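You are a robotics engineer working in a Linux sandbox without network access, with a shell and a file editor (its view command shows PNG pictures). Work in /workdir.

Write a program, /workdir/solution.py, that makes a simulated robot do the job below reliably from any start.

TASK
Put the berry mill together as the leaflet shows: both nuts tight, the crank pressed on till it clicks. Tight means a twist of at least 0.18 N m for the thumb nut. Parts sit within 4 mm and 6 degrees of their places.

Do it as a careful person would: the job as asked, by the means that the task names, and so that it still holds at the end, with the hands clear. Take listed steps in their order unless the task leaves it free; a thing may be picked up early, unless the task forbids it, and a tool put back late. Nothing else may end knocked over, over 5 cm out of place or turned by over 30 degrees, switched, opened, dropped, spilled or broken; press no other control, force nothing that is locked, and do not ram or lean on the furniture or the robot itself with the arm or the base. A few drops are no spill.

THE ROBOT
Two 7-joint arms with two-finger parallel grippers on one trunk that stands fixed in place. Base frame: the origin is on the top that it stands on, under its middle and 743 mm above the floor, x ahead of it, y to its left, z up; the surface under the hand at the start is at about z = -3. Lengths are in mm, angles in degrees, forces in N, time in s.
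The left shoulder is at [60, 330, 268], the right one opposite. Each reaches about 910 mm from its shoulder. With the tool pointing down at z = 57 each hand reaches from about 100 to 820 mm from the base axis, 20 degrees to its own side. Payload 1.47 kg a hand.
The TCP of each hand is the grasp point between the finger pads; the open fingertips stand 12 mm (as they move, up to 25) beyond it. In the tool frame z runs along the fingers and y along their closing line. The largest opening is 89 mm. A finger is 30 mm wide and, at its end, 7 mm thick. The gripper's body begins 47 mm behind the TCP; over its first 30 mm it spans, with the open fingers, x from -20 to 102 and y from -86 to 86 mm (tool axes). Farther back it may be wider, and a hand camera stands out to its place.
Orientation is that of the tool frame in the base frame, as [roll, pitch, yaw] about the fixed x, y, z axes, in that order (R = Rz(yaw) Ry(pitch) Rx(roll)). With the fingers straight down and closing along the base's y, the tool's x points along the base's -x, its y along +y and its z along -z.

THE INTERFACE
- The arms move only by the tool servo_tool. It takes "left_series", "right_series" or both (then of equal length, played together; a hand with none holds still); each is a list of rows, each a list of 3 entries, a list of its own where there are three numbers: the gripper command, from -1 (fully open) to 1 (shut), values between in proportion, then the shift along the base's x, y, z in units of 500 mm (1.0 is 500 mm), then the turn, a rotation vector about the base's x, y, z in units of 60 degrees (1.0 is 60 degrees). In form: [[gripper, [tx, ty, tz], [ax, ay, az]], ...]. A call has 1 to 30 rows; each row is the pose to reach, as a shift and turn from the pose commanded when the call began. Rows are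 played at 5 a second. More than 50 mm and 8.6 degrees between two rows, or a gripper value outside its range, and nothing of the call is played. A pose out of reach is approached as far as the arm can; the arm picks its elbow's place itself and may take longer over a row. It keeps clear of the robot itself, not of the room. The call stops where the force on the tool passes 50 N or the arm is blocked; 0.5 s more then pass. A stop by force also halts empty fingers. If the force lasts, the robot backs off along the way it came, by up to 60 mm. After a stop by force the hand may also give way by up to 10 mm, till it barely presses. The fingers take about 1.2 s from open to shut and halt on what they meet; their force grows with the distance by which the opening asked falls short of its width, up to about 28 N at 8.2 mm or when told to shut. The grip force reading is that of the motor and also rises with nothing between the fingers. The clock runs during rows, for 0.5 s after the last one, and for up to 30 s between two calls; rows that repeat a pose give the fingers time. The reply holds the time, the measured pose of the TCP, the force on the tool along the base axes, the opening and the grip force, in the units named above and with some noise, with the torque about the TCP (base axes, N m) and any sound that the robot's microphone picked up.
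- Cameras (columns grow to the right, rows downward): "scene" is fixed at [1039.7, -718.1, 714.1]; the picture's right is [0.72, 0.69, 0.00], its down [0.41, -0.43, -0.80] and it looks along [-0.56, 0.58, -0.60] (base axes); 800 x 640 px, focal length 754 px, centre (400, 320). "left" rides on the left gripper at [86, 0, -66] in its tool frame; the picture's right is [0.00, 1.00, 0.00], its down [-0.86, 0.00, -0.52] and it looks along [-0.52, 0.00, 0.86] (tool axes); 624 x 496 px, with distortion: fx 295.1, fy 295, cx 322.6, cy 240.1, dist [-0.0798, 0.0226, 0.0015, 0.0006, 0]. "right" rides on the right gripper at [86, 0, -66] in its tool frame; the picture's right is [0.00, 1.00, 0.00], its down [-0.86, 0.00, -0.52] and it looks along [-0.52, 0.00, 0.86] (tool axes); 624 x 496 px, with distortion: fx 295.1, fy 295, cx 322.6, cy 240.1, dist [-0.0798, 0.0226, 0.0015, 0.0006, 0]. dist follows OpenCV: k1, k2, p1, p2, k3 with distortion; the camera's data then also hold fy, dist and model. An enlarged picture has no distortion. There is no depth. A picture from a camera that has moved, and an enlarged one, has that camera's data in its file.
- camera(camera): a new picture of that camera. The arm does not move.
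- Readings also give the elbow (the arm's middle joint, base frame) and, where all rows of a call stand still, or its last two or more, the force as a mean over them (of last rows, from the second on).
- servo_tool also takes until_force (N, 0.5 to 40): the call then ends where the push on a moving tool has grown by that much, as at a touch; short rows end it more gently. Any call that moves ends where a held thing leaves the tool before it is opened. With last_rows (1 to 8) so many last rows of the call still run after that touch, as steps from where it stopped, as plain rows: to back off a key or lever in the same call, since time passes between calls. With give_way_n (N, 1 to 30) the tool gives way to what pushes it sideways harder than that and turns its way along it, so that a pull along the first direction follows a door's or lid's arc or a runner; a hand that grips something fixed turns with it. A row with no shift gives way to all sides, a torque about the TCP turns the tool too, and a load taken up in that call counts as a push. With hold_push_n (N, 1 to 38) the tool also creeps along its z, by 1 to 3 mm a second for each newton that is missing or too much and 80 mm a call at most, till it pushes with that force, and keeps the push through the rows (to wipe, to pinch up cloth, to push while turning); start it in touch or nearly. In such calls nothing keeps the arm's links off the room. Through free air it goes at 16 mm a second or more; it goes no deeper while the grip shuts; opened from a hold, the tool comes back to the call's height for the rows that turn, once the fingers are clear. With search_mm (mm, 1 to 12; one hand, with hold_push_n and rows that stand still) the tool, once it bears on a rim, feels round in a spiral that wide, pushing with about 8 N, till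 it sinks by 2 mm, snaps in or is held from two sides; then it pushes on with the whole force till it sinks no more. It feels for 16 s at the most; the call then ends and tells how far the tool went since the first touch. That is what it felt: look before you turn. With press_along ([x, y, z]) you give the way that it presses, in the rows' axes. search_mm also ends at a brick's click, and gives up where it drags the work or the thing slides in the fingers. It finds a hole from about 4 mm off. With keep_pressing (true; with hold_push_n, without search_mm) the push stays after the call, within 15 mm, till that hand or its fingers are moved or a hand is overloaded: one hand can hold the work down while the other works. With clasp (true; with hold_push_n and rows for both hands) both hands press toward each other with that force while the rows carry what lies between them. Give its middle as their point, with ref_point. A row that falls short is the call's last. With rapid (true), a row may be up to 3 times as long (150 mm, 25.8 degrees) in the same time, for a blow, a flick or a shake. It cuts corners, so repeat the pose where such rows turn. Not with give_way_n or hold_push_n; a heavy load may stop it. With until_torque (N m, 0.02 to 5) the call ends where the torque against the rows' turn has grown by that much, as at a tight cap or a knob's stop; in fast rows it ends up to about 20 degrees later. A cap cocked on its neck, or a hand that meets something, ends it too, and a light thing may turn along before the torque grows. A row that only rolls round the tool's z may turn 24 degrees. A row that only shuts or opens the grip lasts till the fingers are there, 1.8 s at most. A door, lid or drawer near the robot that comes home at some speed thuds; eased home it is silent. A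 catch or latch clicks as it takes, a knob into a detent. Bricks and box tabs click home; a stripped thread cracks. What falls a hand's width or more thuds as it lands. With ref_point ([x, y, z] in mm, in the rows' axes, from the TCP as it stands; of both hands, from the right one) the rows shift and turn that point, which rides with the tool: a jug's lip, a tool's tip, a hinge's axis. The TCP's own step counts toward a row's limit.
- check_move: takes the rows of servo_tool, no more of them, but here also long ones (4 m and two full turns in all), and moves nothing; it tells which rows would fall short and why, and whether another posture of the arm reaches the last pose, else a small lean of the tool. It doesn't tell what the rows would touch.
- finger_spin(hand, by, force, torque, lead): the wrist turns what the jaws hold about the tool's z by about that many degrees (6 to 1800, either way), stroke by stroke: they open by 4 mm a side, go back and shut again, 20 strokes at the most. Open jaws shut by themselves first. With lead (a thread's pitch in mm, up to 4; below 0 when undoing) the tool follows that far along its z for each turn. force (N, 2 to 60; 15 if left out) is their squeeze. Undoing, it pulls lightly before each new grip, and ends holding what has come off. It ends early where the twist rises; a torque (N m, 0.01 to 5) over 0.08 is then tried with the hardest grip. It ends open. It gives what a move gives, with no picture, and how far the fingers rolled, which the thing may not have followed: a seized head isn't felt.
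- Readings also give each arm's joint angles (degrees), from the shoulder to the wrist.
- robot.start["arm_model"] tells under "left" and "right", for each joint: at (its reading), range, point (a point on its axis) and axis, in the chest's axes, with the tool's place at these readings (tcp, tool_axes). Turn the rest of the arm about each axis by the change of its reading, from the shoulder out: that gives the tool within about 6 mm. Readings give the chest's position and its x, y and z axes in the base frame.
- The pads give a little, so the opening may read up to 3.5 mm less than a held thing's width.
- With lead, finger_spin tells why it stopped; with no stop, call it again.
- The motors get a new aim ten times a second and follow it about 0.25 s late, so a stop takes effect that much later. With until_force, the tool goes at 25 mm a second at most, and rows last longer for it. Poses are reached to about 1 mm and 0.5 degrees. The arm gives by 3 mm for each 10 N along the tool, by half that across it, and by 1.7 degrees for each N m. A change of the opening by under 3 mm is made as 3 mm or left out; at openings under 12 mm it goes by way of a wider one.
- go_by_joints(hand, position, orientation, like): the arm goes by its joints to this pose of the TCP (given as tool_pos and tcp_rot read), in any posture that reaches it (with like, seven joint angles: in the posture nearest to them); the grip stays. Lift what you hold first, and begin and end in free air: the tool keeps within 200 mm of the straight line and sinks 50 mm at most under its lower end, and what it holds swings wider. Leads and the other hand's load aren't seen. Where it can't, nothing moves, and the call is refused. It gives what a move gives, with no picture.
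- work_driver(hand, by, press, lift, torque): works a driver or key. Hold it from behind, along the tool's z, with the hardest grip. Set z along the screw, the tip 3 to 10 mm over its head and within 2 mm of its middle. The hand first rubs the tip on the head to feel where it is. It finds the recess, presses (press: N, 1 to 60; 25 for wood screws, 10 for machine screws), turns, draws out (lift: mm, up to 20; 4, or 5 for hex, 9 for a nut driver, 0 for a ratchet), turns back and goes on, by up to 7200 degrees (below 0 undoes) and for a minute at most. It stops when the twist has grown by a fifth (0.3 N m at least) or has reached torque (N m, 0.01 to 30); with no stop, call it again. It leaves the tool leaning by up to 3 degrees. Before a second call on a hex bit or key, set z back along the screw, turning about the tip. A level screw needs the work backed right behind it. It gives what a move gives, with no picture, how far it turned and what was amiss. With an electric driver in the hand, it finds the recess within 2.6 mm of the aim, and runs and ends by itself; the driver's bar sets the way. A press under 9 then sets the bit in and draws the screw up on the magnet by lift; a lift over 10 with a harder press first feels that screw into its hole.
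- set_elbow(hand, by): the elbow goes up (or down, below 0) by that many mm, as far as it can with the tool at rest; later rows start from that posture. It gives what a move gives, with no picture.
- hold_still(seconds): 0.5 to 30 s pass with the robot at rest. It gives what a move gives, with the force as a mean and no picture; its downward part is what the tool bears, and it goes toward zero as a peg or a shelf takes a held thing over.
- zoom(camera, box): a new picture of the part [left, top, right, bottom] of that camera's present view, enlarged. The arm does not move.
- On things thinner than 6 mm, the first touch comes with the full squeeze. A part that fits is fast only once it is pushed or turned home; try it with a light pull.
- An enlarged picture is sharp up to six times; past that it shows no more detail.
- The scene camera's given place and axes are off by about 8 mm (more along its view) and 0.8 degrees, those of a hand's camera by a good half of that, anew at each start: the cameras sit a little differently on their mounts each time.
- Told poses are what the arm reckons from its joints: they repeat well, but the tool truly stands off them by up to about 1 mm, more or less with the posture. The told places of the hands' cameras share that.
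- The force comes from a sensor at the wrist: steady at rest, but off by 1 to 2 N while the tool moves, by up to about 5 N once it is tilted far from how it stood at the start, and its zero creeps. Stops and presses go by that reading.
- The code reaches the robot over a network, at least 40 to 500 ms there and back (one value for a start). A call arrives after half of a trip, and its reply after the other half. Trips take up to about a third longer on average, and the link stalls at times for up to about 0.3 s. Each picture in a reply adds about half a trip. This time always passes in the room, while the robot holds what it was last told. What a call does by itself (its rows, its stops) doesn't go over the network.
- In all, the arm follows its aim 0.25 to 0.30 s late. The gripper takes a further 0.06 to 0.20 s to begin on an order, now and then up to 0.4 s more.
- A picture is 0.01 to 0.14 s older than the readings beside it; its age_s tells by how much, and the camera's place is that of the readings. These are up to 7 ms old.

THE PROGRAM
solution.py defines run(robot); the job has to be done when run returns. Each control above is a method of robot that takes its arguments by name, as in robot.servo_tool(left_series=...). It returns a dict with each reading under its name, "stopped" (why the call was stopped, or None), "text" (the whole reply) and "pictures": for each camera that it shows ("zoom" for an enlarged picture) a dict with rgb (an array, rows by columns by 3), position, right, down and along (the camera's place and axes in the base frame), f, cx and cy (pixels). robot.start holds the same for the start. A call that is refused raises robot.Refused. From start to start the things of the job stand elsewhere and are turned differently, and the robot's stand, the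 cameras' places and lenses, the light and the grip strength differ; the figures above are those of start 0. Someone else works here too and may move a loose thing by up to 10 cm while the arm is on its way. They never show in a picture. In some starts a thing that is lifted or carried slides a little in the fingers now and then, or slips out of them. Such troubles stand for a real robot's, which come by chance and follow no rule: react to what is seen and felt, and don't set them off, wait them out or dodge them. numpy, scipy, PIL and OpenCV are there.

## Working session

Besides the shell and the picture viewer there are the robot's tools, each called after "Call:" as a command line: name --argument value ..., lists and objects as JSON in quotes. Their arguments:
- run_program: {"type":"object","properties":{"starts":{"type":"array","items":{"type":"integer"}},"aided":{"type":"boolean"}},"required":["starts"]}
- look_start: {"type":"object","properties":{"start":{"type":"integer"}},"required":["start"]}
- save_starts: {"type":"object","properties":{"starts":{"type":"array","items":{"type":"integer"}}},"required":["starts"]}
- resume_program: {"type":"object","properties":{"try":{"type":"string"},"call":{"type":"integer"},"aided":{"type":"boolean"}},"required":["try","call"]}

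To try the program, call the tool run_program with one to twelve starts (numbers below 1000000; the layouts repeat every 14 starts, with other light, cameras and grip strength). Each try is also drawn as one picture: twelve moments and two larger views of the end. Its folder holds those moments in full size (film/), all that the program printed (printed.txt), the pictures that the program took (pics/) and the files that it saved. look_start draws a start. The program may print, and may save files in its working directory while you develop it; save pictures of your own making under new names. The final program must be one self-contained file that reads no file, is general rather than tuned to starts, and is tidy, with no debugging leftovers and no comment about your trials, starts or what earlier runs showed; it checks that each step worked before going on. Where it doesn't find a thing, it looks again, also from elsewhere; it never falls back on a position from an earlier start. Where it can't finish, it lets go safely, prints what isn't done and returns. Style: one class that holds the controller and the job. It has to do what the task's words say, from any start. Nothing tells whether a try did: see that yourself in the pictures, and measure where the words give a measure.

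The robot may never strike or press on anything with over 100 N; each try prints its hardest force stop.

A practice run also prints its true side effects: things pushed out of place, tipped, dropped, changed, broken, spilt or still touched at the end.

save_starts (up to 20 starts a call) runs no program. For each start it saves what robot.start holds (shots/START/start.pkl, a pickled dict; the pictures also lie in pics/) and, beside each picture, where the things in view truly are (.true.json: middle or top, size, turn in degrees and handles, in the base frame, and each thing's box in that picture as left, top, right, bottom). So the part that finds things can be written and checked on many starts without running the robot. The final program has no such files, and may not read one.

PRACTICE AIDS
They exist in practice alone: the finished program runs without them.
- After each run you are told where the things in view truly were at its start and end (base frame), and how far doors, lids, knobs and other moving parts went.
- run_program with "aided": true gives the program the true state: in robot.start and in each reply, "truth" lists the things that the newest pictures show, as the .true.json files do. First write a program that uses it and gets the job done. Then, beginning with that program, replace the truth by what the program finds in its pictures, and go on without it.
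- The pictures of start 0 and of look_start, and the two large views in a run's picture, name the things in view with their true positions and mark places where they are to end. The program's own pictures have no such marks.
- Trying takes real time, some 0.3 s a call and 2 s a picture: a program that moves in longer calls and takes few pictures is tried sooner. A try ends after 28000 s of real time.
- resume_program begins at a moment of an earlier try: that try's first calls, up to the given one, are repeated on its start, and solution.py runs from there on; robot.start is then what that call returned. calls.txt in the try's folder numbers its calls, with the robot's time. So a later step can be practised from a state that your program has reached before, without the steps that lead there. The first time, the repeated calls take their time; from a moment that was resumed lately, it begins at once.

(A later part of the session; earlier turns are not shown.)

```bash
cd /workdir && grep -v "^ \." runs/024_start4/dev.txt | cut -c1-200
```

```text
== measure_mill  | call 21 t 33.3 real 30 sim 26 cpu 4
close #1 frame [0.84, 0.73] err [ 2.2  2.6 -1.7] yaw -0.3 tilt 0 up 1.0
close #2 frame [0.64, 0.63] err [ 2.  -6.5 -0.9] yaw 0.4 tilt 0 up 1.0
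close #3 frame [0.07, 0.07] err [ 564.6 -379.    -1.1] yaw 39.3 tilt 0 up 1.0
close #4 frame [0.24, 0.19] err [ 599.8 -401.4   -1. ] yaw 16.9 tilt 0 up 1.0
close #5 frame [0.06, 0.06] err [-249.1  151.2   -1.1] yaw 21.0 tilt 0 up 1.0
close #6 frame [0.07, 0.07] err [-299.6  140.    -1.1] yaw -6.3 tilt 0 up 1.0
calib table -1.0 scale 0.980 err [-0.1 -0.7 -0.6] yaw 0.4 tilt 0 [(-1.0, 0.98)]
begin right cost 0.0 open 0 z [-0. -0. -1.]
calib table -1.8 scale 0.980 err [-0.1 -0.7 -1.5] yaw 0.4 tilt 0 [(-1.0, 0.98)]
close #7 hopper [0.27] err [-419.4  618.8   -1.1] yaw 22.2 tilt 0 up 1.0
close #8 hopper [0.14] err [-370.1  561.7   -0.9] yaw 14.9 tilt 0 up 1.0
close #9 hopper [0.53] err [-0.8 -0.5 -0.8] yaw -0.2 tilt 0 up 1.0
close #10 hopper [0.66] err [-0.1 -2.1 -0.6] yaw -0.3 tilt 0 up 1.0
close #11 hopper [0.07] err [313.9  95.9  -0.9] yaw -4.5 tilt 0 up 1.0
close #12 hopper [0.12] err [367.7  79.   -0.9] yaw 5.2 tilt 0 up 1.0
close #13 hopper [] [ 505. -302.   42.] 
close #14 hopper [] [ 505. -302.   42.] 
close #15 hopper [0.57, 0.09, 0.07, 0.07] err [ 0.3 -0.1 -0.7] yaw -0.3 tilt 0 up 1.0
close #16 pan [0.77, 0.34] err [-0.1 -0.5 -1. ] yaw -0.5 tilt 0 up 1.0
close #17 pan [0.7, 0.28] err [-2.4  1.1 -0.9] yaw -0.0 tilt 0 up 1.0
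close #18 pan [0.2, 0.14] err [ 7.46e+02  2.20e+00 -6.00e-01] yaw -18.7 tilt 0 up 1.0
close #19 pan [0.29, 0.23] err [ 7.233e+02  2.830e+01 -7.000e-01] yaw -16.8 tilt 0 up 1.0
close #20 pan [0.3, 0.21] err [ 557.4 -149.3   -0.6] yaw -16.6 tilt 0 up 1.0
close #21 pan [0.18, 0.15] err [ 545.4 -143.2   -0.6] yaw 20.8 tilt 0 up 1.0
close #22 pan [0.51, 0.39] err [ 297.1 -372.2   -0.5] yaw -15.9 tilt 0 up 1.0
close #23 pan [0.12, 0.11] err [ 379.4 -463.4   -0.9] yaw 22.3 tilt 0 up 1.0
close #24 pan [0.04, 0.04] err [-22.  -86.   -0.4] yaw 17.9 tilt 0 up 1.0
close #25 pan [0.1, 0.05] err [-22.1 -84.6  -0.6] yaw 17.7 tilt 0 up 1.0
close #26 pan [] [ 193. -109.   15.] 
close #27 pan [] [ 193. -109.   15.] 
close #28 pan [] [84. 33. 15.] 
close #29 pan [] [84. 33. 15.] 
close #30 pan [0.8, 0.71, 0.4, 0.33] err [ 0.3  0.4 -1.4] yaw -0.2 tilt 0 up 1.0
close #31 rollers [0.64, 0.49] at [128.4 -42.6  20.5] up 1.0
close #32 rollers [0.73, 0.4] at [129.1 -42.8  20.6] up 1.0
close #33 rollers [0.17, 0.13] at [1028.2 -538.4   20.6] up 1.0
close #34 rollers [0.22, 0.13] at [1024.9 -545.9   20.8] up 1.0
close #35 rollers [] [ 510. -317.   21.] 
close #36 rollers [] [ 510. -317.   21.] 
close #37 rollers [0.11, 0.09] at [ 821.9 -839.4   20.8] up 1.0
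close #38 rollers [0.12, 0.11] at [ 824.7 -800.8   20.8] up 1.0
close #39 rollers [] [315. 170.  21.] 
close #40 rollers [] [315. 170.  21.] 
close #41 rollers [0.77, 0.22] at [152.8 -57.6  20.3] up 1.0
close #42 crank [0.83, 0.17, 0.05, 0.02] err [-0.5 -0.8 -1. ] yaw -0.4 tilt 90 up 0.0
close #43 crank [0.84, 0.72, 0.03, 0.03] err [-0.3  0.2 -1. ] yaw -0.2 tilt 90 up -0.0
close #44 crank [0.1, 0.09, 0.04, 0.0] err [ 477.2 -256.6   -0.9] yaw -27.8 tilt 90 up -0.0
close #45 crank [0.14, 0.07, 0.0, 0.0] err [ 476.9 -239.6   -0.9] yaw -30.8 tilt 90 up 0.0
close #46 crank [0.09, 0.09, 0.07, 0.0] err [ 411.3 -328.    -0.8] yaw 6.0 tilt 90 up -0.0
close #47 crank [0.15, 0.12, 0.08, 0.0] err [ 418.7 -344.3   -0.9] yaw 4.8 tilt 90 up 0.0
close #48 crank [0.14, 0.06, 0.03, 0.0] err [155.9 391.7  -0.9] yaw 31.1 tilt 90 up 0.0
close #49 crank [] [318. 149.  40.] 
close #50 crank [] [318. 149.  40.] 
close #51 crank [] [273.  -7.  40.] 
close #52 crank [] [273.  -7.  40.] 
close #53 crank [0.74, 0.19, 0.03, 0.01] err [ 1.   1.2 -1. ] yaw -0.6 tilt 90 up -0.0
close #54 cap [0.77] err [ 0.4 -0.8 -1.8] yaw -0.6 tilt 0 up 1.0
close #55 cap [0.86] err [ 0.3 -0.5 -1.8] yaw -0.3 tilt 0 up 1.0
close #56 cap [0.92] err [ 0.7 -0.7 -2.1] yaw -0.6 tilt 0 up 1.0
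close #57 cap [0.85] err [ 0.2 -1.4 -2.1] yaw -0.6 tilt 0 up 1.0
close #58 cap [0.49] err [ 612.3 -631.3   -1.9] yaw 8.4 tilt 0 up 1.0
close #59 cap [0.41] err [ 630.8 -593.1   -1.8] yaw 2.4 tilt 0 up 1.0
close #60 cap [0.26] err [ 712.1 -513.8   -1.7] yaw -1.4 tilt 0 up 1.0
close #61 cap [0.0] err [ 646.1 -576.7   -1.8] yaw 8.0 tilt 0 up 1.0
close #62 cap [0.14] err [322.9 -54.2  -1.8] yaw -1.5 tilt 0 up 1.0
close #63 cap [] [-320.    5.   11.] 
close #64 cap [] [-320.    5.   11.] 
close #65 cap [] [ 75. 448.  11.] 
close #66 cap [] [ 75. 448.  11.] 
close #67 cap [0.93, 0.32, 0.32, 0.28] err [-0.  -0.4 -2.2] yaw -0.4 tilt 0 up 1.0
close #68 cap [0.77] err [ 0.4 -0.8 -1.8] yaw -0.6 tilt 0 up 1.0
close #69 cap [0.86] err [ 0.3 -0.5 -1.8] yaw -0.3 tilt 0 up 1.0
close #70 cap [0.49] err [ 612.3 -631.3   -1.9] yaw 8.4 tilt 0 up 1.0
close #71 cap [0.41] err [ 630.8 -593.1   -1.8] yaw 2.4 tilt 0 up 1.0
close #72 cap [0.26] err [ 712.1 -513.8   -1.7] yaw -1.4 tilt 0 up 1.0
close #73 cap [0.0] err [ 646.1 -576.7   -1.8] yaw 8.0 tilt 0 up 1.0
close #74 cap [0.14] err [322.9 -54.2  -1.8] yaw -1.5 tilt 0 up 1.0
close #75 cap [] [-320.    5.   11.] 
close #76 cap [] [-320.    5.   11.] 
close #77 cap [] [ 75. 448.  11.] 
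close #78 cap [] [ 75. 448.  11.] 
close #79 cap [0.09] err [-407.   102.9   -1.8] yaw -16.5 tilt 0 up 1.0
close #80 cap [] [-85. 267.  11.] 
close #81 cap [0.92, 0.32, 0.31, 0.28] err [-0.3  0.2 -1.8] yaw -0.5 tilt 0 up 1.0
close #82 nut [0.74] err [ 0.1 -0.1 -1.3] yaw -42.7 tilt 0 up 1.0
close #83 nut [0.73] err [ 0.  -2.2 -1.3] yaw -39.0 tilt 0 up 1.0
close #84 nut [0.72] err [-0.  -1.5 -1.2] yaw 16.0 tilt 0 up 1.0
close #85 nut [0.63] err [-0.2 -1.  -1.2] yaw 11.8 tilt 0 up 1.0
close #86 nut [0.22] err [-85.5 169.5  -1.2] yaw 7.8 tilt 0 up 1.0
close #87 nut [0.27] err [-84.  169.7  -1.2] yaw 36.3 tilt 0 up 1.0
close #88 nut [0.17] err [-85.6 229.5  -1.2] yaw 7.7 tilt 0 up 1.0
close #89 nut [0.24] err [-84.8 203.3  -1.2] yaw 4.1 tilt 0 up 1.0
close #90 nut [0.47] err [-292.3 -322.1   -1.2] yaw -19.2 tilt 0 up 1.0
close #91 nut [0.0] err [-301.2 -335.    -1.2] yaw -15.0 tilt 0 up 1.0
close #92 nut [0.0] err [375.7  60.3  -1.2] yaw -23.0 tilt 0 up 1.0
close #93 nut [0.13] err [95.8 12.  -1.2] yaw 20.1 tilt 0 up 1.0
close #94 nut [0.25] err [95.2 20.4 -1.1] yaw 35.8 tilt 0 up 1.0
close #95 nut [0.78, 0.61, 0.22] err [-0.5 -0.7 -1.7] yaw -32.1 tilt 0 up 1.0
close #96 nut [0.72] err [-0.  -1.5 -1.2] yaw 16.0 tilt 0 up 1.0
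close #97 nut [0.63] err [-0.2 -1.  -1.2] yaw 11.8 tilt 0 up 1.0
close #98 nut [0.22] err [-85.5 169.5  -1.2] yaw 7.8 tilt 0 up 1.0
close #99 nut [0.27] err [-84.  169.7  -1.2] yaw 36.3 tilt 0 up 1.0
close #100 nut [0.17] err [-85.6 229.5  -1.2] yaw 7.7 tilt 0 up 1.0
close #101 nut [0.24] err [-84.8 203.3  -1.2] yaw 4.1 tilt 0 up 1.0
close #102 nut [0.47] err [-292.3 -322.1   -1.2] yaw -19.2 tilt 0 up 1.0
close #103 nut [0.0] err [-301.2 -335.    -1.2] yaw -15.0 tilt 0 up 1.0
close #104 nut [0.0] err [375.7  60.3  -1.2] yaw -23.0 tilt 0 up 1.0
close #105 nut [0.13] err [95.8 12.  -1.2] yaw 20.1 tilt 0 up 1.0
close #106 nut [0.25] err [95.2 20.4 -1.1] yaw 35.8 tilt 0 up 1.0
close #107 nut [0.0] err [-301.2 -335.2   -1.2] yaw -27.0 tilt 0 up 1.0
close #108 nut [0.0] err [-302.4 -342.    -1.2] yaw -43.0 tilt 0 up 1.0
close #109 nut [0.53, 0.36, 0.28] err [-0.9  0.  -1.7] yaw 44.0 tilt 0 up 1.0
close #110 nut [0.09, 0.08, 0.08] err [-295.9 -329.1   -1.2] yaw -29.1 tilt 0 up 1.0
close #111 nut [0.1, 0.08, 0.08] err [-85.1 164.1  -1.1] yaw -38.8 tilt 0 up 1.0
close #112 nut [0.2, 0.17, 0.15] err [-82.  229.1   3.8] yaw 18.2 tilt 0 up -0.0
close #113 nut [0.24, 0.23, 0.19] err [-84.8 203.3  -1.2] yaw 4.1 tilt 0 up 1.0
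close #114 nut [0.28, 0.0, 0.0] err [366.6  64.    3.7] yaw 25.8 tilt 0 up -0.0
close #115 nut [0.25, 0.24, 0.22] err [-162.4 -328.4   -1.1] yaw -31.0 tilt 0 up 1.0
close #116 nut [0.3, 0.26, 0.22] err [-155.5 -340.4    3.8] yaw 40.3 tilt 0 up -0.0
close #117 nut [0.13, 0.1, 0.07] err [95.8 12.  -1.2] yaw 20.1 tilt 0 up 1.0
close #118 nut [0.25, 0.19, 0.09] err [95.2 20.4 -1.1] yaw 35.8 tilt 0 up 1.0
close #119 nut [0.3, 0.29, 0.21] err [-159.6 -398.1   -1.2] yaw -31.0 tilt 0 up 1.0
close #120 nut [0.2, 0.2, 0.19] err [-163.9 -377.8   -1.1] yaw -30.9 tilt 0 up -1.0
close #121 nut [0.25, 0.22, 0.2] err [-160.4 -358.2   -1.2] yaw -43.2 tilt 0 up 1.0
close #122 nut [0.31, 0.25, 0.25] err [-160.3 -375.3   -1.2] yaw -31.0 tilt 0 up 1.0
close #123 nut [] [-48.  80.   6.] 
close #124 nut [0.0, 0.0, 0.0] err [-266.   -58.4   -1.2] yaw 36.0 tilt 0 up 1.0
close #125 nut [0.16, 0.13, 0.1] err [-160.8 -374.3   -1.1] yaw -26.1 tilt 0 up 1.0
close #126 nut [0.13, 0.1, 0.07] err [-159.2 -327.9    3.8] yaw -30.5 tilt 0 up -0.0
== place_frame  | call 87 t 165.2 real 169 sim 132 cpu 37
== fit pan | call 87 t 165.2 real 171 sim 132 cpu 39
begin right cost 0.6 open 39 z [ 0.08  0.15 -0.98]
neigh #127 [0.97]
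sight #128 pan ok moved 0.5 0.1 sup [0.81] agr [0.97 0.83] err [ 0.4 -0.  -1.7] yaw -0.3 tilt 0
sight #129 pan FAIL the pan is not where it was moved 1.1 0.0 sup [0.04] agr [0.63 0.74] err [51.4 29.  -0.6] yaw -0.3 tilt 0
Trouble: the pan is not where it was.
close #130 pan [0.75, 0.69, 0.33, 0.29] err [ 0.3  1.  -1. ] yaw -0.3 tilt 0 up 1.0
close #131 pan [0.46, 0.36, 0.36, 0.33] err [ 8.344e+02  5.970e+01 -7.000e-01] yaw 12.9 tilt 0 up 1.0
close #132 pan [0.1, 0.0, 0.0, 0.0] err [286.1   1.9  26.4] yaw -16.2 tilt 0 up 0.0
close #133 pan [] [ 607. -153.   15.] 
close #134 pan [] [-58. -76.  15.] 
close #135 pan [] [ 651. -294.   15.] 
close #136 pan [] [106. 153.  15.] 
close #137 pan [0.75, 0.73, 0.35, 0.29] err [ 0.3  0.9 -1.1] yaw -0.3 tilt 0 up 1.0
begin right cost 0.6 open 39 z [ 0.08  0.15 -0.98]
neigh #138 [0.91, 0.88, 0.89]
sight #139 pan ok moved 0.6 0.4 sup [0.91] agr [0.9  0.98] err [ 0.4  0.4 -1. ] yaw -0.7 tilt 0
sight #140 pan ok moved 0.8 0.2 sup [0.89] agr [0.84 0.8 ] err [-0.3  0.  -1. ] yaw -0.5 tilt 0
sight #141 pan ok moved 0.5 0.2 sup [0.8] agr [0.77 0.57] err [ 0.1 -0.1 -0.7] yaw -0.6 tilt 0
check_hold #142 pan ok moved 0.5 0.2 sup [0.82, 0.55, 0.55, 0.82, 0.71, 0.8] agr [0.92 0.35] err [-0.5  0.1 -1.5] yaw 0.3 tilt 0
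begin right cost 0.1 open 18 z [-0.09  0.15 -0.99]
sight #143 frame ok moved 0.0 0.0 sup [] agr [0.62 0.08] err [-0.1 -0.7 -1.5] yaw 0.4 tilt 0
check_hold #144 pan ok moved 2.0 1.1 sup [0.84, 0.66, 0.57, 0.83, 0.84, 0.85] agr [0.81 0.37] err [-0.8  0.1 -0.2] yaw -0.5 tilt 1
sight #145 frame ok moved 0.0 0.0 sup [] agr [0.2  0.17] err [-0.1 -0.7 -1.5] yaw 0.4 tilt 0
check_hold #146 pan ok moved 1.4 1.0 sup [0.85, 0.62, 0.47, 0.85, 0.84, 0.85] agr [0.86 0.36] err [-0.4  0.1 -0.7] yaw 0.1 tilt 1
check_seat #147 pan ok moved 3.6 0.5 sup [0.87, 0.62, 0.44] agr [0.86 0.56] err [ 0.5  0.6 -3.4] yaw -0.6 tilt 0
== fit short roller | call 124 t 220.2 real 237 sim 191 cpu 46
begin right cost 0.3 open 63 z [-0. -0. -1.]
neigh #148 [0.94, 0.96, 0.97, 0.98, 0.82, 0.85]
sight #149 short roller ok moved 0.8 0.2 sup [0.83] agr [0.96 1.  ] err [-0.5 -1.  -1.7] yaw -0.1 tilt 90
sight #150 short roller ok moved 0.9 0.1 sup [0.84] agr [0.95 1.  ] err [ 0.2 -0.7 -2.2] yaw -0.0 tilt 90
sight #151 short roller ok moved 1.0 0.3 sup [0.67] agr [0.91 1.  ] err [ 0.6 -1.2 -2.9] yaw 0.3 tilt 90
check_hold #152 short roller ok moved 2.4 1.5 sup [0.81, 0.53, 0.49, 0.54, 0.66, 0.82] agr [0.92 1.  ] err [ 1.5 -0.8 -4.3] yaw 0.1 tilt 90
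begin right cost 0.1 open 42 z [ 0.02  0.01 -1.  ]
sight #153 frame ok moved 0.6 0.2 sup [0.87] agr [0.93 0.51] err [-0.3 -0.3 -1. ] yaw 0.2 tilt 0
check_hold #154 short roller ok moved 0.7 0.4 sup [0.8, 0.54, 0.54, 0.6, 0.6, 0.8] agr [0.91 1.  ] err [-1.5 -1.2 -3.9] yaw 14.2 tilt 92
sight #155 frame ok moved 0.1 0.2 sup [0.87] agr [0.92 0.55] err [-0.3 -0.3 -1.1] yaw 0.4 tilt 0
check_hold #156 short roller ok moved 0.1 0.4 sup [0.86, 0.59, 0.63, 0.61, 0.56, 0.86] agr [0.89 1.  ] err [-1.6 -0.8 -3.8] yaw 10.5 tilt 91
sight #157 frame ok moved 0.1 0.0 sup [0.87] agr [0.93 0.55] err [-0.3 -0.4 -1. ] yaw 0.4 tilt 0
check_hold #158 short roller ok moved 0.2 0.1 sup [0.83, 0.57, 0.62, 0.66, 0.52, 0.82] agr [0.9 1. ] err [-2.  -1.5 -3.7] yaw 12.1 tilt 91
check_seat #159 short roller ok moved 8.1 179.9 sup [1.0, 0.86, 0.59] agr [0.86 0.93] err [-1.6 -0.6 -0.8] yaw 0.4 tilt 90
== fit long roller | call 154 t 261.1 real 288 sim 240 cpu 48
begin left cost 1.9 open 63 z [-0. -0. -1.]
neigh #160 [0.94, 0.98, 0.86, 0.87]
sight #161 long roller ok moved 0.8 1.6 sup [0.85] agr [0.9 1. ] err [-0.3  0.1 -1.4] yaw 1.3 tilt 90
sight #162 long roller ok moved 0.8 0.3 sup [0.8] agr [0.91 1.  ] err [-0.3 -0.3 -2.2] yaw 0.9 tilt 90
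sight #163 long roller ok moved 1.1 0.3 sup [0.68] agr [0.85 1.  ] err [-1.1  0.  -2.7] yaw 0.7 tilt 90
check_hold #164 long roller ok moved 1.7 1.8 sup [0.68, 0.57, 0.53, 0.49, 0.7, 0.68] agr [0.88 0.99] err [-1.1 -0.5 -2. ] yaw 0.5 tilt 90
begin left cost 0.3 open 42 z [-0.03 -0.02 -1.  ]
sight #165 frame ok moved 0.7 0.0 sup [0.85] agr [0.93 0.44] err [ 0.4 -0.7 -1.1] yaw 0.4 tilt 0
check_hold #166 long roller ok moved 1.8 2.6 sup [0.74, 0.52, 0.56, 0.74, 0.56, 0.74] agr [0.91 1.  ] err [-0.9 -0.8 -3.7] yaw 17.3 tilt 92
sight #167 frame ok moved 0.4 0.1 sup [0.88] agr [0.93 0.49] err [ 0.3 -0.7 -1.5] yaw 0.5 tilt 0
check_hold #168 long roller ok moved 0.5 0.6 sup [0.72, 0.6, 0.7, 0.57, 0.72, 0.73] agr [0.9 1. ] err [-0.3 -1.4 -4.3] yaw -4.2 tilt 90
check_seat #169 long roller ok moved 18.9 0.6 sup [0.86, 0.73, 0.59] agr [0.85 0.93] err [-1.5 -0.9 -1.3] yaw 0.5 tilt 90
== fit cap | call 182 t 301.8 real 335 sim 285 cpu 50
begin left cost 0.3 open 53 z [ 0.  0. -1.]
neigh #170 [0.98, 0.99, 0.92, 0.86]
sight #171 cap ok moved 0.4 0.0 sup [1.0] agr [0.98 1.  ] err [ 0.1 -0.3 -2.6] yaw -0.4 tilt 0
sight #172 cap ok moved 0.2 0.0 sup [1.0] agr [0.98 1.  ] err [ 0.1 -0.1 -2.4] yaw -0.5 tilt 0
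sight #173 cap ok moved 0.2 0.1 sup [1.0] agr [0.98 1.  ] err [-0.1 -0.1 -2.6] yaw -0.4 tilt 0
check_hold #174 cap ok moved 0.9 0.4 sup [1.0, 1.0, 0.57, 0.65, 0.57, 0.68] agr [0.98 0.98] err [-0.7  0.1 -2.1] yaw 0.3 tilt 0
begin left cost 0.2 open 32 z [-0.01  0.   -1.  ]
sight #175 frame ok moved 0.7 0.1 sup [0.89] agr [0.95 0.55] err [-0.2 -1.3 -1.4] yaw 0.4 tilt 0
check_hold #176 cap ok moved 0.3 0.2 sup [1.0, 1.0, 0.57, 0.76, 0.57, 1.0] agr [0.98 0.99] err [-1.3 -0.7 -1.8] yaw -0.5 tilt 0
sight #177 frame ok moved 0.7 0.1 sup [0.89] agr [0.96 0.52] err [-0.1 -0.8 -1.5] yaw 0.4 tilt 0
check_hold #178 cap ok moved 0.4 0.1 sup [1.0, 1.0, 1.0, 0.72, 0.56, 1.0] agr [0.98 0.98] err [-0.7 -0.3 -2.1] yaw -0.4 tilt 0
check_seat #179 cap ok moved 0.5 179.9 sup [1.0, 0.79, 0.64] agr [0.93 0.98] err [-0.4 -0.5 -1.3] yaw -0.6 tilt 0
== fit cap | call 204 t 333.0 real 371 sim 318 cpu 54
begin left cost 0.5 open 53 z [ 0.  0. -1.]
neigh #180 [0.98, 0.71]
sight #181 cap ok moved 0.9 0.1 sup [1.0] agr [0.98 1.  ] err [-0.1 -0.1 -2.5] yaw -0.4 tilt 0
sight #182 cap ok moved 0.4 0.1 sup [1.0] agr [0.98 1.  ] err [-0.6 -0.1 -2.5] yaw -0.5 tilt 0
sight #183 cap ok moved 0.2 0.1 sup [1.0] agr [0.98 1.  ] err [-0.4 -0.1 -2.6] yaw -0.4 tilt 0
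check_hold #184 cap ok moved 0.7 0.2 sup [1.0, 1.0, 0.55, 0.66, 0.62, 1.0] agr [0.98 0.97] err [-0.2 -0.5 -2.4] yaw -0.4 tilt 0
begin left cost 0.2 open 32 z [ 0. -0. -1.]
sight #185 frame ok moved 0.5 0.1 sup [0.88] agr [0.94 0.45] err [ 0.3 -0.8 -1.4] yaw 0.4 tilt 0
check_hold #186 cap ok moved 0.3 0.2 sup [1.0, 1.0, 1.0, 0.7, 0.66, 1.0] agr [0.98 0.98] err [-0.6  0.1 -2.3] yaw -0.6 tilt 0
sight #187 frame ok moved 0.6 0.2 sup [0.9] agr [0.95 0.43] err [ 0.1 -0.5 -1.9] yaw 0.2 tilt 0
check_hold #188 cap ok moved 0.4 0.1 sup [1.0, 0.44, 1.0, 0.75, 0.63, 1.0] agr [0.98 0.98] err [-0.7 -0.1 -1.9] yaw -0.5 tilt 0
check_seat #189 cap ok moved 0.7 0.3 sup [0.99, 0.72, 0.6] agr [0.94 0.98] err [-0.4 -0.8 -1.8] yaw -0.8 tilt 0
== fit nut | call 227 t 365.7 real 409 sim 354 cpu 56
begin left cost 0.4 open 51 z [-0. -0. -1.]
neigh #190 [0.77, 0.84]
sight #191 nut ok moved 0.6 0.7 sup [0.8] agr [0.83 1.  ] err [-0.2 -0.8 -2.3] yaw -31.4 tilt 0
sight #192 nut ok moved 1.4 0.1 sup [0.85] agr [0.9 1. ] err [-1.2 -1.1 -3.1] yaw -31.5 tilt 0
sight #193 nut ok moved 1.6 0.2 sup [0.88] agr [0.86 1.  ] err [-2.4 -0.9 -4.2] yaw -31.3 tilt 0
check_hold #194 nut ok moved 2.5 0.1 sup [0.97, 0.97, 0.97, 0.48, 0.23, 0.45] agr [0.85 0.96] err [-3.1 -1.1 -5. ] yaw -31.1 tilt 0
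begin left cost 0.1 open 30 z [-0. -0. -1.]
sight #195 frame ok moved 0.3 0.2 sup [0.97] agr [0.95 0.36] err [-0.2 -0.4 -1.6] yaw 0.4 tilt 0
check_hold #196 nut ok moved 0.6 0.4 sup [0.97, 0.97, 0.99, 0.44, 0.24, 0.45] agr [0.84 0.97] err [-1.9 -4.1 -5.1] yaw -30.9 tilt 0
sight #197 frame ok moved 0.5 0.1 sup [0.95] agr [0.96 0.33] err [ 0.  -0.7 -1.4] yaw 0.4 tilt 0
check_hold #198 nut ok moved 0.2 0.1 sup [0.99, 0.97, 0.97, 0.51, 0.37, 0.26] agr [0.72 0.96] err [-1.8 -4.1 -4.4] yaw -31.5 tilt 1
check_seat #199 nut ok moved 4.6 59.9 sup [0.92, 0.34, 0.37] agr [0.85 1.  ] err [-0.4 -0.3 -1.7] yaw 3.4 tilt 0
== fit nut | call 276 t 591.7 real 695 sim 638 cpu 58
begin right cost 1.2 open 51 z [ 0. -0. -1.]
neigh #200 [0.93]
sight #201 nut ok moved 1.5 0.1 sup [0.77] agr [0.91 1.  ] err [ 0.3 -0.8 -2.3] yaw 43.9 tilt 0
sight #202 nut ok moved 1.4 0.4 sup [0.8] agr [0.93 1.  ] err [ 1.3 -0.5 -3.1] yaw 43.5 tilt 0
sight #203 nut ok moved 1.5 0.2 sup [0.87] agr [0.87 1.  ] err [ 2.7 -0.5 -3.8] yaw 43.3 tilt 0
check_hold #204 nut ok moved 1.2 0.5 sup [0.89, 0.88, 0.89, 0.53, 0.35, 0.59] agr [0.76 0.98] err [ 3.7 -0.6 -4.5] yaw 13.3 tilt 0
begin right cost 0.0 open 30 z [ 0.   -0.01 -1.  ]
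sight #205 frame ok moved 0.7 0.1 sup [0.88] agr [0.93 0.48] err [-0.6 -0.5 -1.4] yaw -0.7 tilt 0
check_hold #206 nut ok moved 0.4 0.1 sup [1.0, 1.0, 1.0, 0.5, 0.22, 0.57] agr [0.89 0.97] err [-1.5 -3.5 -3.9] yaw 13.3 tilt 1
sight #207 frame ok moved 0.3 0.1 sup [0.89] agr [0.92 0.51] err [-0.4 -0.8 -1.4] yaw -0.6 tilt 0
check_hold #208 nut ok moved 0.4 0.3 sup [0.98, 0.98, 0.97, 0.46, 0.3, 0.45] agr [0.86 0.97] err [-1.2 -3.  -4.5] yaw 13.3 tilt 0
check_seat #209 nut ok moved 3.9 120.5 sup [0.95, 0.28, 0.42] agr [0.89 1.  ] err [-0.8 -0.9 -1.9] yaw -41.6 tilt 0
== fit hopper | call 329 t 829.2 real 997 sim 938 cpu 61
begin right cost 0.0 open 34 z [ 0.  0. -1.]
neigh #210 [0.65, 0.88]
sight #211 hopper ok moved 0.8 0.1 sup [1.0] agr [0.62 0.94] err [-0.4  0.2 -0.8] yaw -0.4 tilt 0
sight #212 hopper ok moved 0.6 0.1 sup [1.0] agr [0.64 0.88] err [-0.6 -0.2 -1.1] yaw -0.4 tilt 0
sight #213 hopper ok moved 0.5 0.1 sup [0.82] agr [0.64 0.81] err [-0.5  0.3 -1.2] yaw -0.4 tilt 0
check_hold #214 hopper ok moved 1.1 0.3 sup [0.83, 0.42, 0.53, 0.83, 0.57, 0.74] agr [0.63 0.8 ] err [-0.4 -0.1 -1.2] yaw -0.5 tilt 0
begin right cost 0.0 open 13 z [ 0.  0. -1.]
sight #215 frame ok moved 0.2 0.2 sup [0.89] agr [0.94 0.2 ] err [-0.3 -1.  -1.2] yaw -0.5 tilt 0
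check_hold #216 hopper ok moved 0.7 0.3 sup [0.81, 0.46, 0.57, 0.61, 0.55, 0.72] agr [0.63 0.79] err [ 0.4 -0.7 -1.1] yaw -0.5 tilt 0
sight #217 frame ok moved 0.2 0.1 sup [0.83] agr [0.91 0.2 ] err [-0.3 -0.8 -1.2] yaw -0.3 tilt 0
check_hold #218 hopper ok moved 0.9 0.3 sup [0.81, 0.46, 0.45, 0.52, 0.6, 0.68] agr [0.6  0.78] err [-0.1 -0.3 -0.9] yaw -0.5 tilt 0
check_seat #219 hopper ok moved 0.9 179.8 sup [0.98, 0.6, 0.44] agr [0.64 0.88] err [-0.1 -0.7 -0.4] yaw -0.3 tilt 0
== fit crank | call 352 t 862.5 real 1035 sim 973 cpu 63
begin right cost 1.8 open 48 z [-0. -0. -1.]
neigh #220 [0.95]
sight #221 crank ok moved 2.3 0.2 sup [0.76] agr [0.96 1.  ] err [-0.9  0.2 -1.5] yaw -0.4 tilt 90
sight #222 crank ok moved 2.3 0.8 sup [0.8] agr [0.98 0.88] err [ 0.5  1.2 -1.5] yaw -1.2 tilt 90
sight #223 crank ok moved 0.5 0.2 sup [0.85] agr [0.96 0.79] err [ 0.4  1.1 -2. ] yaw -1.1 tilt 90
check_hold #224 crank ok moved 1.3 2.9 sup [0.84, 0.82, 0.83, 0.82, 0.58, 0.87] agr [0.87 0.84] err [ 1.1  1.4 -2.3] yaw -0.9 tilt 90
begin right cost 1.4 open 27 z [ 0.16 -0.19 -0.97]
sight #225 frame ok moved 0.0 0.0 sup [] agr [0.86 0.12] err [-0.3 -0.8 -1.2] yaw -0.3 tilt 0
check_hold #226 crank ok moved 0.9 3.0 sup [0.9, 0.89, 0.87, 0.53, 0.89, 0.88] agr [0.69 0.86] err [-1.4 -1.9 -1.8] yaw 0.4 tilt 87
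sight #227 frame ok moved 1.0 0.3 sup [0.49] agr [0.73 0.27] err [-1.1 -1.4 -1.2] yaw -0.7 tilt 0
check_hold #228 crank ok moved 0.4 0.3 sup [0.95, 0.95, 0.95, 0.91, 0.62, 0.94] agr [0.76 0.85] err [-1.4 -1.5 -1.9] yaw -0.1 tilt 90
check_seat #229 crank FAIL the crank sits askew moved 5.6 75.3 sup [0.64, 0.42, 0.41] agr [0.94 0.95] err [-6.7 -4.6  1.2] yaw -0.6 tilt 96
Trouble: the crank sits askew.
Trouble: the hands cannot get at the crank or its seat.
Trouble: the hands cannot get at the crank or its seat.
Trouble: the hands cannot get at the crank or its seat.
Trouble: the hands cannot get at the crank or its seat.
Trouble: the hands cannot get at the crank or its seat.
Trouble: the hands cannot get at the crank or its seat.
Trouble: the hands cannot get at the crank or its seat.
Giving up: a step keeps failing.
Not done: crank, pressing the crank on.
== end | call 382 t 915.0 real 1096 sim 1026 cpu 71
```

View /workdir/runs/024_start4/film.png

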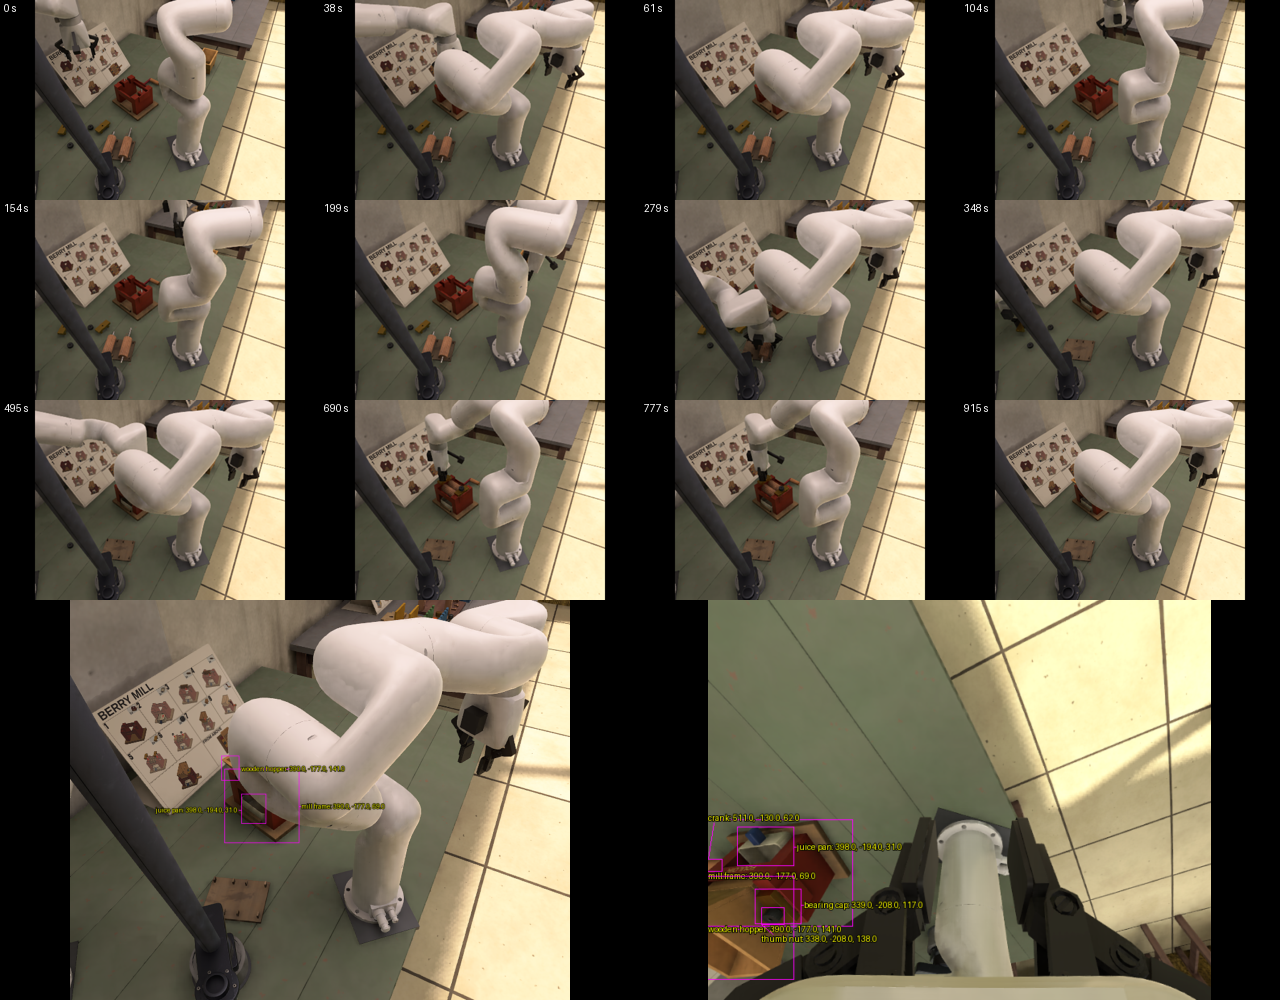

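```bash
cd /workdir && sed -n '/check_hold #228/,/check_seat #229/p' runs/024_start4/dev.txt | cut -c1-330; sed -n '/check_hold #198/,/check_seat #199/p' runs/024_start4/dev.txt | cut -c1-330 | (head -7; echo; tail -8); sed -n '/check_hold #156/,/check_seat #159/p' runs/024_start4/dev.txt | cut -c1-250
```

```text
check_hold #228 crank ok moved 0.4 0.3 sup [0.95, 0.95, 0.95, 0.91, 0.62, 0.94] agr [0.76 0.85] err [-1.4 -1.5 -1.9] yaw -0.1 tilt 90
 . 373 servo {'until_f': 4}  r [514.6, -51.9, 99.1] F [0.7, -0.2, -1.2] w 21.6 q [36, 22, 0, 110, -18, 51, 17]  
 . 374 servo {'until_f': 4}  r [499.5, -60.3, 99.4] F [0.7, -0.2, -1.4] w 21.6 q [36, 20, 0, 114, -18, 50, 17]  
 . 375 servo {'until_f': 3} STOP r [476.3, -73.6, 99.8] F [1.1, 0.2, -1.1] w 21.6 q [36, 15, 0, 121, -18, 47, 18]  ["stopped in row 14 (right hand): the force on the tool changed by as much as was asked; the commanded pose now lies on the row's line, as far along as the tool got"]
 . 376 servo   r [476.3, -73.6, 99.7] F [0.5, -0.3, -0.3] w 37.2 q [36, 15, 0, 121, -18, 47, 18]  
 . 377 servo   r [469.4, -61.9, 158.0] F [0.6, -0.4, -0.6] w 37.2 q [37, 10, 2, 117, -16, 56, 17]  
check_seat #229 crank FAIL the crank sits askew moved 5.6 75.3 sup [0.64, 0.42, 0.41] agr [0.94 0.95] err [-6.7 -4.6  1.2] yaw -0.6 tilt 96
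check_hold #198 nut ok moved 0.2 0.1 sup [0.99, 0.97, 0.97, 0.51, 0.37, 0.26] agr [0.72 0.96] err [-1.8 -4.1 -4.4] yaw -31.5 tilt 1
 . 246 servo {'until_f': 4}  l [338.0, -206.2, 188.8] F [0.1, -0.1, -0.2] w 24.8 q [62, 28, 0, 86, -1, 66, 124]  
 . 247 servo {'until_f': 3}  l [338.0, -206.5, 164.5] F [0.1, -0.2, 0.8] w 24.8 q [62, 29, 0, 88, -1, 63, 124]  
 . 248 servo {'hold_pu': 6, 'search_': 4, 'press_a': [0.0, -0.0, -1.0]} STOP l [336.6, -210.0, 162.0] F [0.7, -1.1, 0.0] w 24.4 q [63, 29, 0, 88, -1, 62, 124]  ['the left tool went since the first touch: [-1.6, -3.2, -2.6]', 'stopped in row 4 (left hand): it sank and bears again, or is held from two sides']
 . 249 finge {'by': 170.0, 'force': 15, 'torque': 0.3, 'lead': 1.0}  l [337.7, -207.5, 161.3] F [0.1, -0.2, -0.1] w 36.9 q [40, 32, 29, 88, -18, 64, -36]  ['fingers rolled: 170.0', 'strokes: 2']
 . 250 servo   l [336.5, -209.8, 161.4] F [0.2, -0.2, -0.1] w 36.9 q [63, 29, 0, 88, -1, 62, 125]  
 . 251 finge {'by': 170.0, 'force': 15, 'torque': 0.3, 'lead': 1.0}  l [338.2, -207.3, 162.0] F [0.1, -0.4, 0.0] w 37.6 q [40, 32, 29, 88, -18, 64, -36]  ['fingers rolled: 170.0', 'strokes: 2']

: 2']
 . 272 servo   l [336.1, -210.2, 159.8] F [0.1, -0.3, -0.1] w 38.4 q [62, 30, 1, 88, -2, 62, 125]  
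 . 273 finge {'by': 170.0, 'force': 15, 'torque': 0.3, 'lead': 1.0} STOP l [337.5, -208.5, 159.9] F [0.1, -0.4, 0.1] w 38.0 q [49, 30, 18, 88, -11, 62, 29]  ['fingers rolled: 83.0', 'strokes: 3', 'stopped: the twist at the wrist rose to the torque asked for']
 . 274 servo   l [337.5, -208.5, 159.9] F [0.1, -0.4, 0.1] w 40.8 q [49, 30, 18, 88, -11, 62, 29]  
 . 275 servo   l [336.4, -208.5, 220.5] F [0.1, -0.4, -0.3] w 40.8 q [49, 28, 19, 82, -10, 71, 28]  
check_seat #199 nut ok moved 4.6 59.9 sup [0.92, 0.34, 0.37] agr [0.85 1.  ] err [-0.4 -0.3 -1.7] yaw 3.4 tilt 0
check_hold #156 short roller ok moved 0.1 0.4 sup [0.86, 0.59, 0.63, 0.61, 0.56, 0.86] agr [0.89 1.  ] err [-1.6 -0.8 -3.8] yaw 10.5 tilt 91
 . 144 servo {'until_f': 4}  r [380.7, -159.1, 161.9] F [0.0, 0.0, -1.9] w 36.9 q [29, -16, -1, 146, 0, 50, -2]  
 . 145 servo {'until_f': 3} STOP r [381.1, -158.5, 152.3] F [-0.4, 0.0, 0.0] w 36.9 q [29, -15, -1, 146, 0, 48, -2]  ["stopped in row 6 (right hand): the force on the tool changed by as much as was asked; the commanded pose now lies on the row's line
 . 146 servo   r [380.0, -158.4, 201.6] F [0.3, 0.1, -2.0] w 36.9 q [29, -20, -1, 142, -1, 57, -1]  
 . 147 servo   r [380.3, -158.6, 161.7] F [0.4, -0.1, -1.7] w 36.9 q [29, -16, 0, 146, -1, 50, -1]  
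sight #157 frame ok moved 0.1 0.0 sup [0.87] agr [0.93 0.55] err [-0.3 -0.4 -1. ] yaw 0.4 tilt 0
check_hold #158 short roller ok moved 0.2 0.1 sup [0.83, 0.57, 0.62, 0.66, 0.52, 0.82] agr [0.9 1. ] err [-2.  -1.5 -3.7] yaw 12.1 tilt 91
 . 150 servo {'until_f': 4}  r [380.3, -158.6, 161.9] F [0.5, -0.1, -1.4] w 36.9 q [29, -16, 0, 146, -1, 50, -1]  
 . 151 servo {'until_f': 3}  r [380.2, -158.6, 125.7] F [0.5, -0.3, -0.6] w 36.9 q [29, -12, 0, 148, -1, 42, -1]  
 . 152 servo   r [380.2, -158.6, 125.6] F [0.5, -0.1, -0.2] w 47.2 q [29, -12, 0, 148, -1, 42, -1]  
 . 153 servo   r [379.1, -160.0, 186.1] F [0.4, 0.0, -0.4] w 47.2 q [28, -19, 0, 144, 0, 54, -1]  
check_seat #159 short roller ok moved 8.1 179.9 sup [1.0, 0.86, 0.59] agr [0.86 0.93] err [-1.6 -0.6 -0.8] yaw 0.4 tilt 90
```

```bash
cd /workdir && grep -v "^ \.\|^close" runs/024_start6/dev.txt | cut -c1-200 | head -40
```

```text
== measure_mill  | call 18 t 28.3 real 26 sim 23 cpu 3
calib table -9.8 scale 0.978 err [ 0.5 -1.4 -1.6] yaw -0.3 tilt 0 [(-9.0, 0.985)]
begin right cost 0.0 open 0 z [-0. -0. -1.]
calib table -9.3 scale 0.978 err [ 0.5 -1.4 -1.2] yaw -0.3 tilt 0 [(-9.0, 0.985)]
== place_frame  | call 119 t 218.3 real 222 sim 177 cpu 46
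== fit pan | call 119 t 218.3 real 225 sim 177 cpu 48
begin left cost 2.9 open 39 z [-0. -0. -1.]
neigh #158 [0.96, 0.92]
sight #159 pan ok moved 1.4 0.3 sup [0.73] agr [0.97 0.97] err [-0.8 -0.2 -1.2] yaw -0.3 tilt 0
sight #160 pan ok moved 0.8 0.1 sup [0.72] agr [0.93 0.79] err [-1.6 -0.4 -1.5] yaw -0.3 tilt 0
sight #161 pan ok moved 1.3 0.3 sup [0.71] agr [0.8  0.59] err [-0.3 -0.4 -2. ] yaw -0.5 tilt 0
check_hold #162 pan ok moved 1.7 0.9 sup [0.67, 0.58, 0.67, 0.78, 0.7, 0.75] agr [0.88 0.36] err [-1.6  0.1 -2.6] yaw 0.1 tilt 0
begin left cost 1.2 open 18 z [ 0.    0.02 -1.  ]
sight #163 frame ok moved 0.0 0.0 sup [] agr [0.92 0.01] err [ 0.5 -1.4 -1.2] yaw -0.3 tilt 0
check_hold #164 pan ok moved 0.4 0.6 sup [0.77, 0.56, 0.76, 0.73, 0.74, 0.76] agr [0.85 0.38] err [-0.6  0.1  3.9] yaw -0.1 tilt 5
sight #165 frame ok moved 0.0 0.0 sup [] agr [0.9  0.02] err [ 0.5 -1.4 -1.2] yaw -0.3 tilt 0
check_hold #166 pan ok moved 6.1 4.0 sup [0.76, 0.57, 0.76, 0.74, 0.75, 0.81] agr [0.89 0.36] err [-0.5  0.2 -2.3] yaw -0.5 tilt 5
check_seat #167 pan FAIL the pan sits askew moved 5.7 3.3 sup [0.73, 0.68, 0.43] agr [0.89 0.51] err [-0.6  0.5  2.5] yaw 0.4 tilt 0
Trouble: the pan sits askew.
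begin left cost 1.4 open 39 z [-0.03 -0.4  -0.91]
neigh #168 [0.88, 0.91]
sight #169 pan ok moved 2.4 0.6 sup [0.79] agr [0.83 0.76] err [ 0.3 -1.6  2.7] yaw 1.0 tilt 0
sight #170 pan ok moved 1.9 0.3 sup [0.67] agr [0.74 0.82] err [-0.1  0.1  2.5] yaw 0.8 tilt 0
sight #171 pan FAIL the pan is not where it was moved 14.2 0.0 sup [0.58] agr [0.45 0.55] err [ -0.1   0.1 -11.7] yaw 0.8 tilt 0
Trouble: the pan is not where it was.
Trouble: the pan is not to be seen.
Trouble: the pan is not to be seen.
Trouble: the pan is not to be seen.
Trouble: the pan is not to be seen.
Trouble: the pan is not to be seen.
Trouble: the pan is not to be seen.
Giving up: a step keeps failing.
Not done: pan, short roller, long roller, cap, cap, nut, nut, hopper, crank, pressing the crank on.
== end | call 889 t 1931.2 real 1918 sim 1427 cpu 495
```

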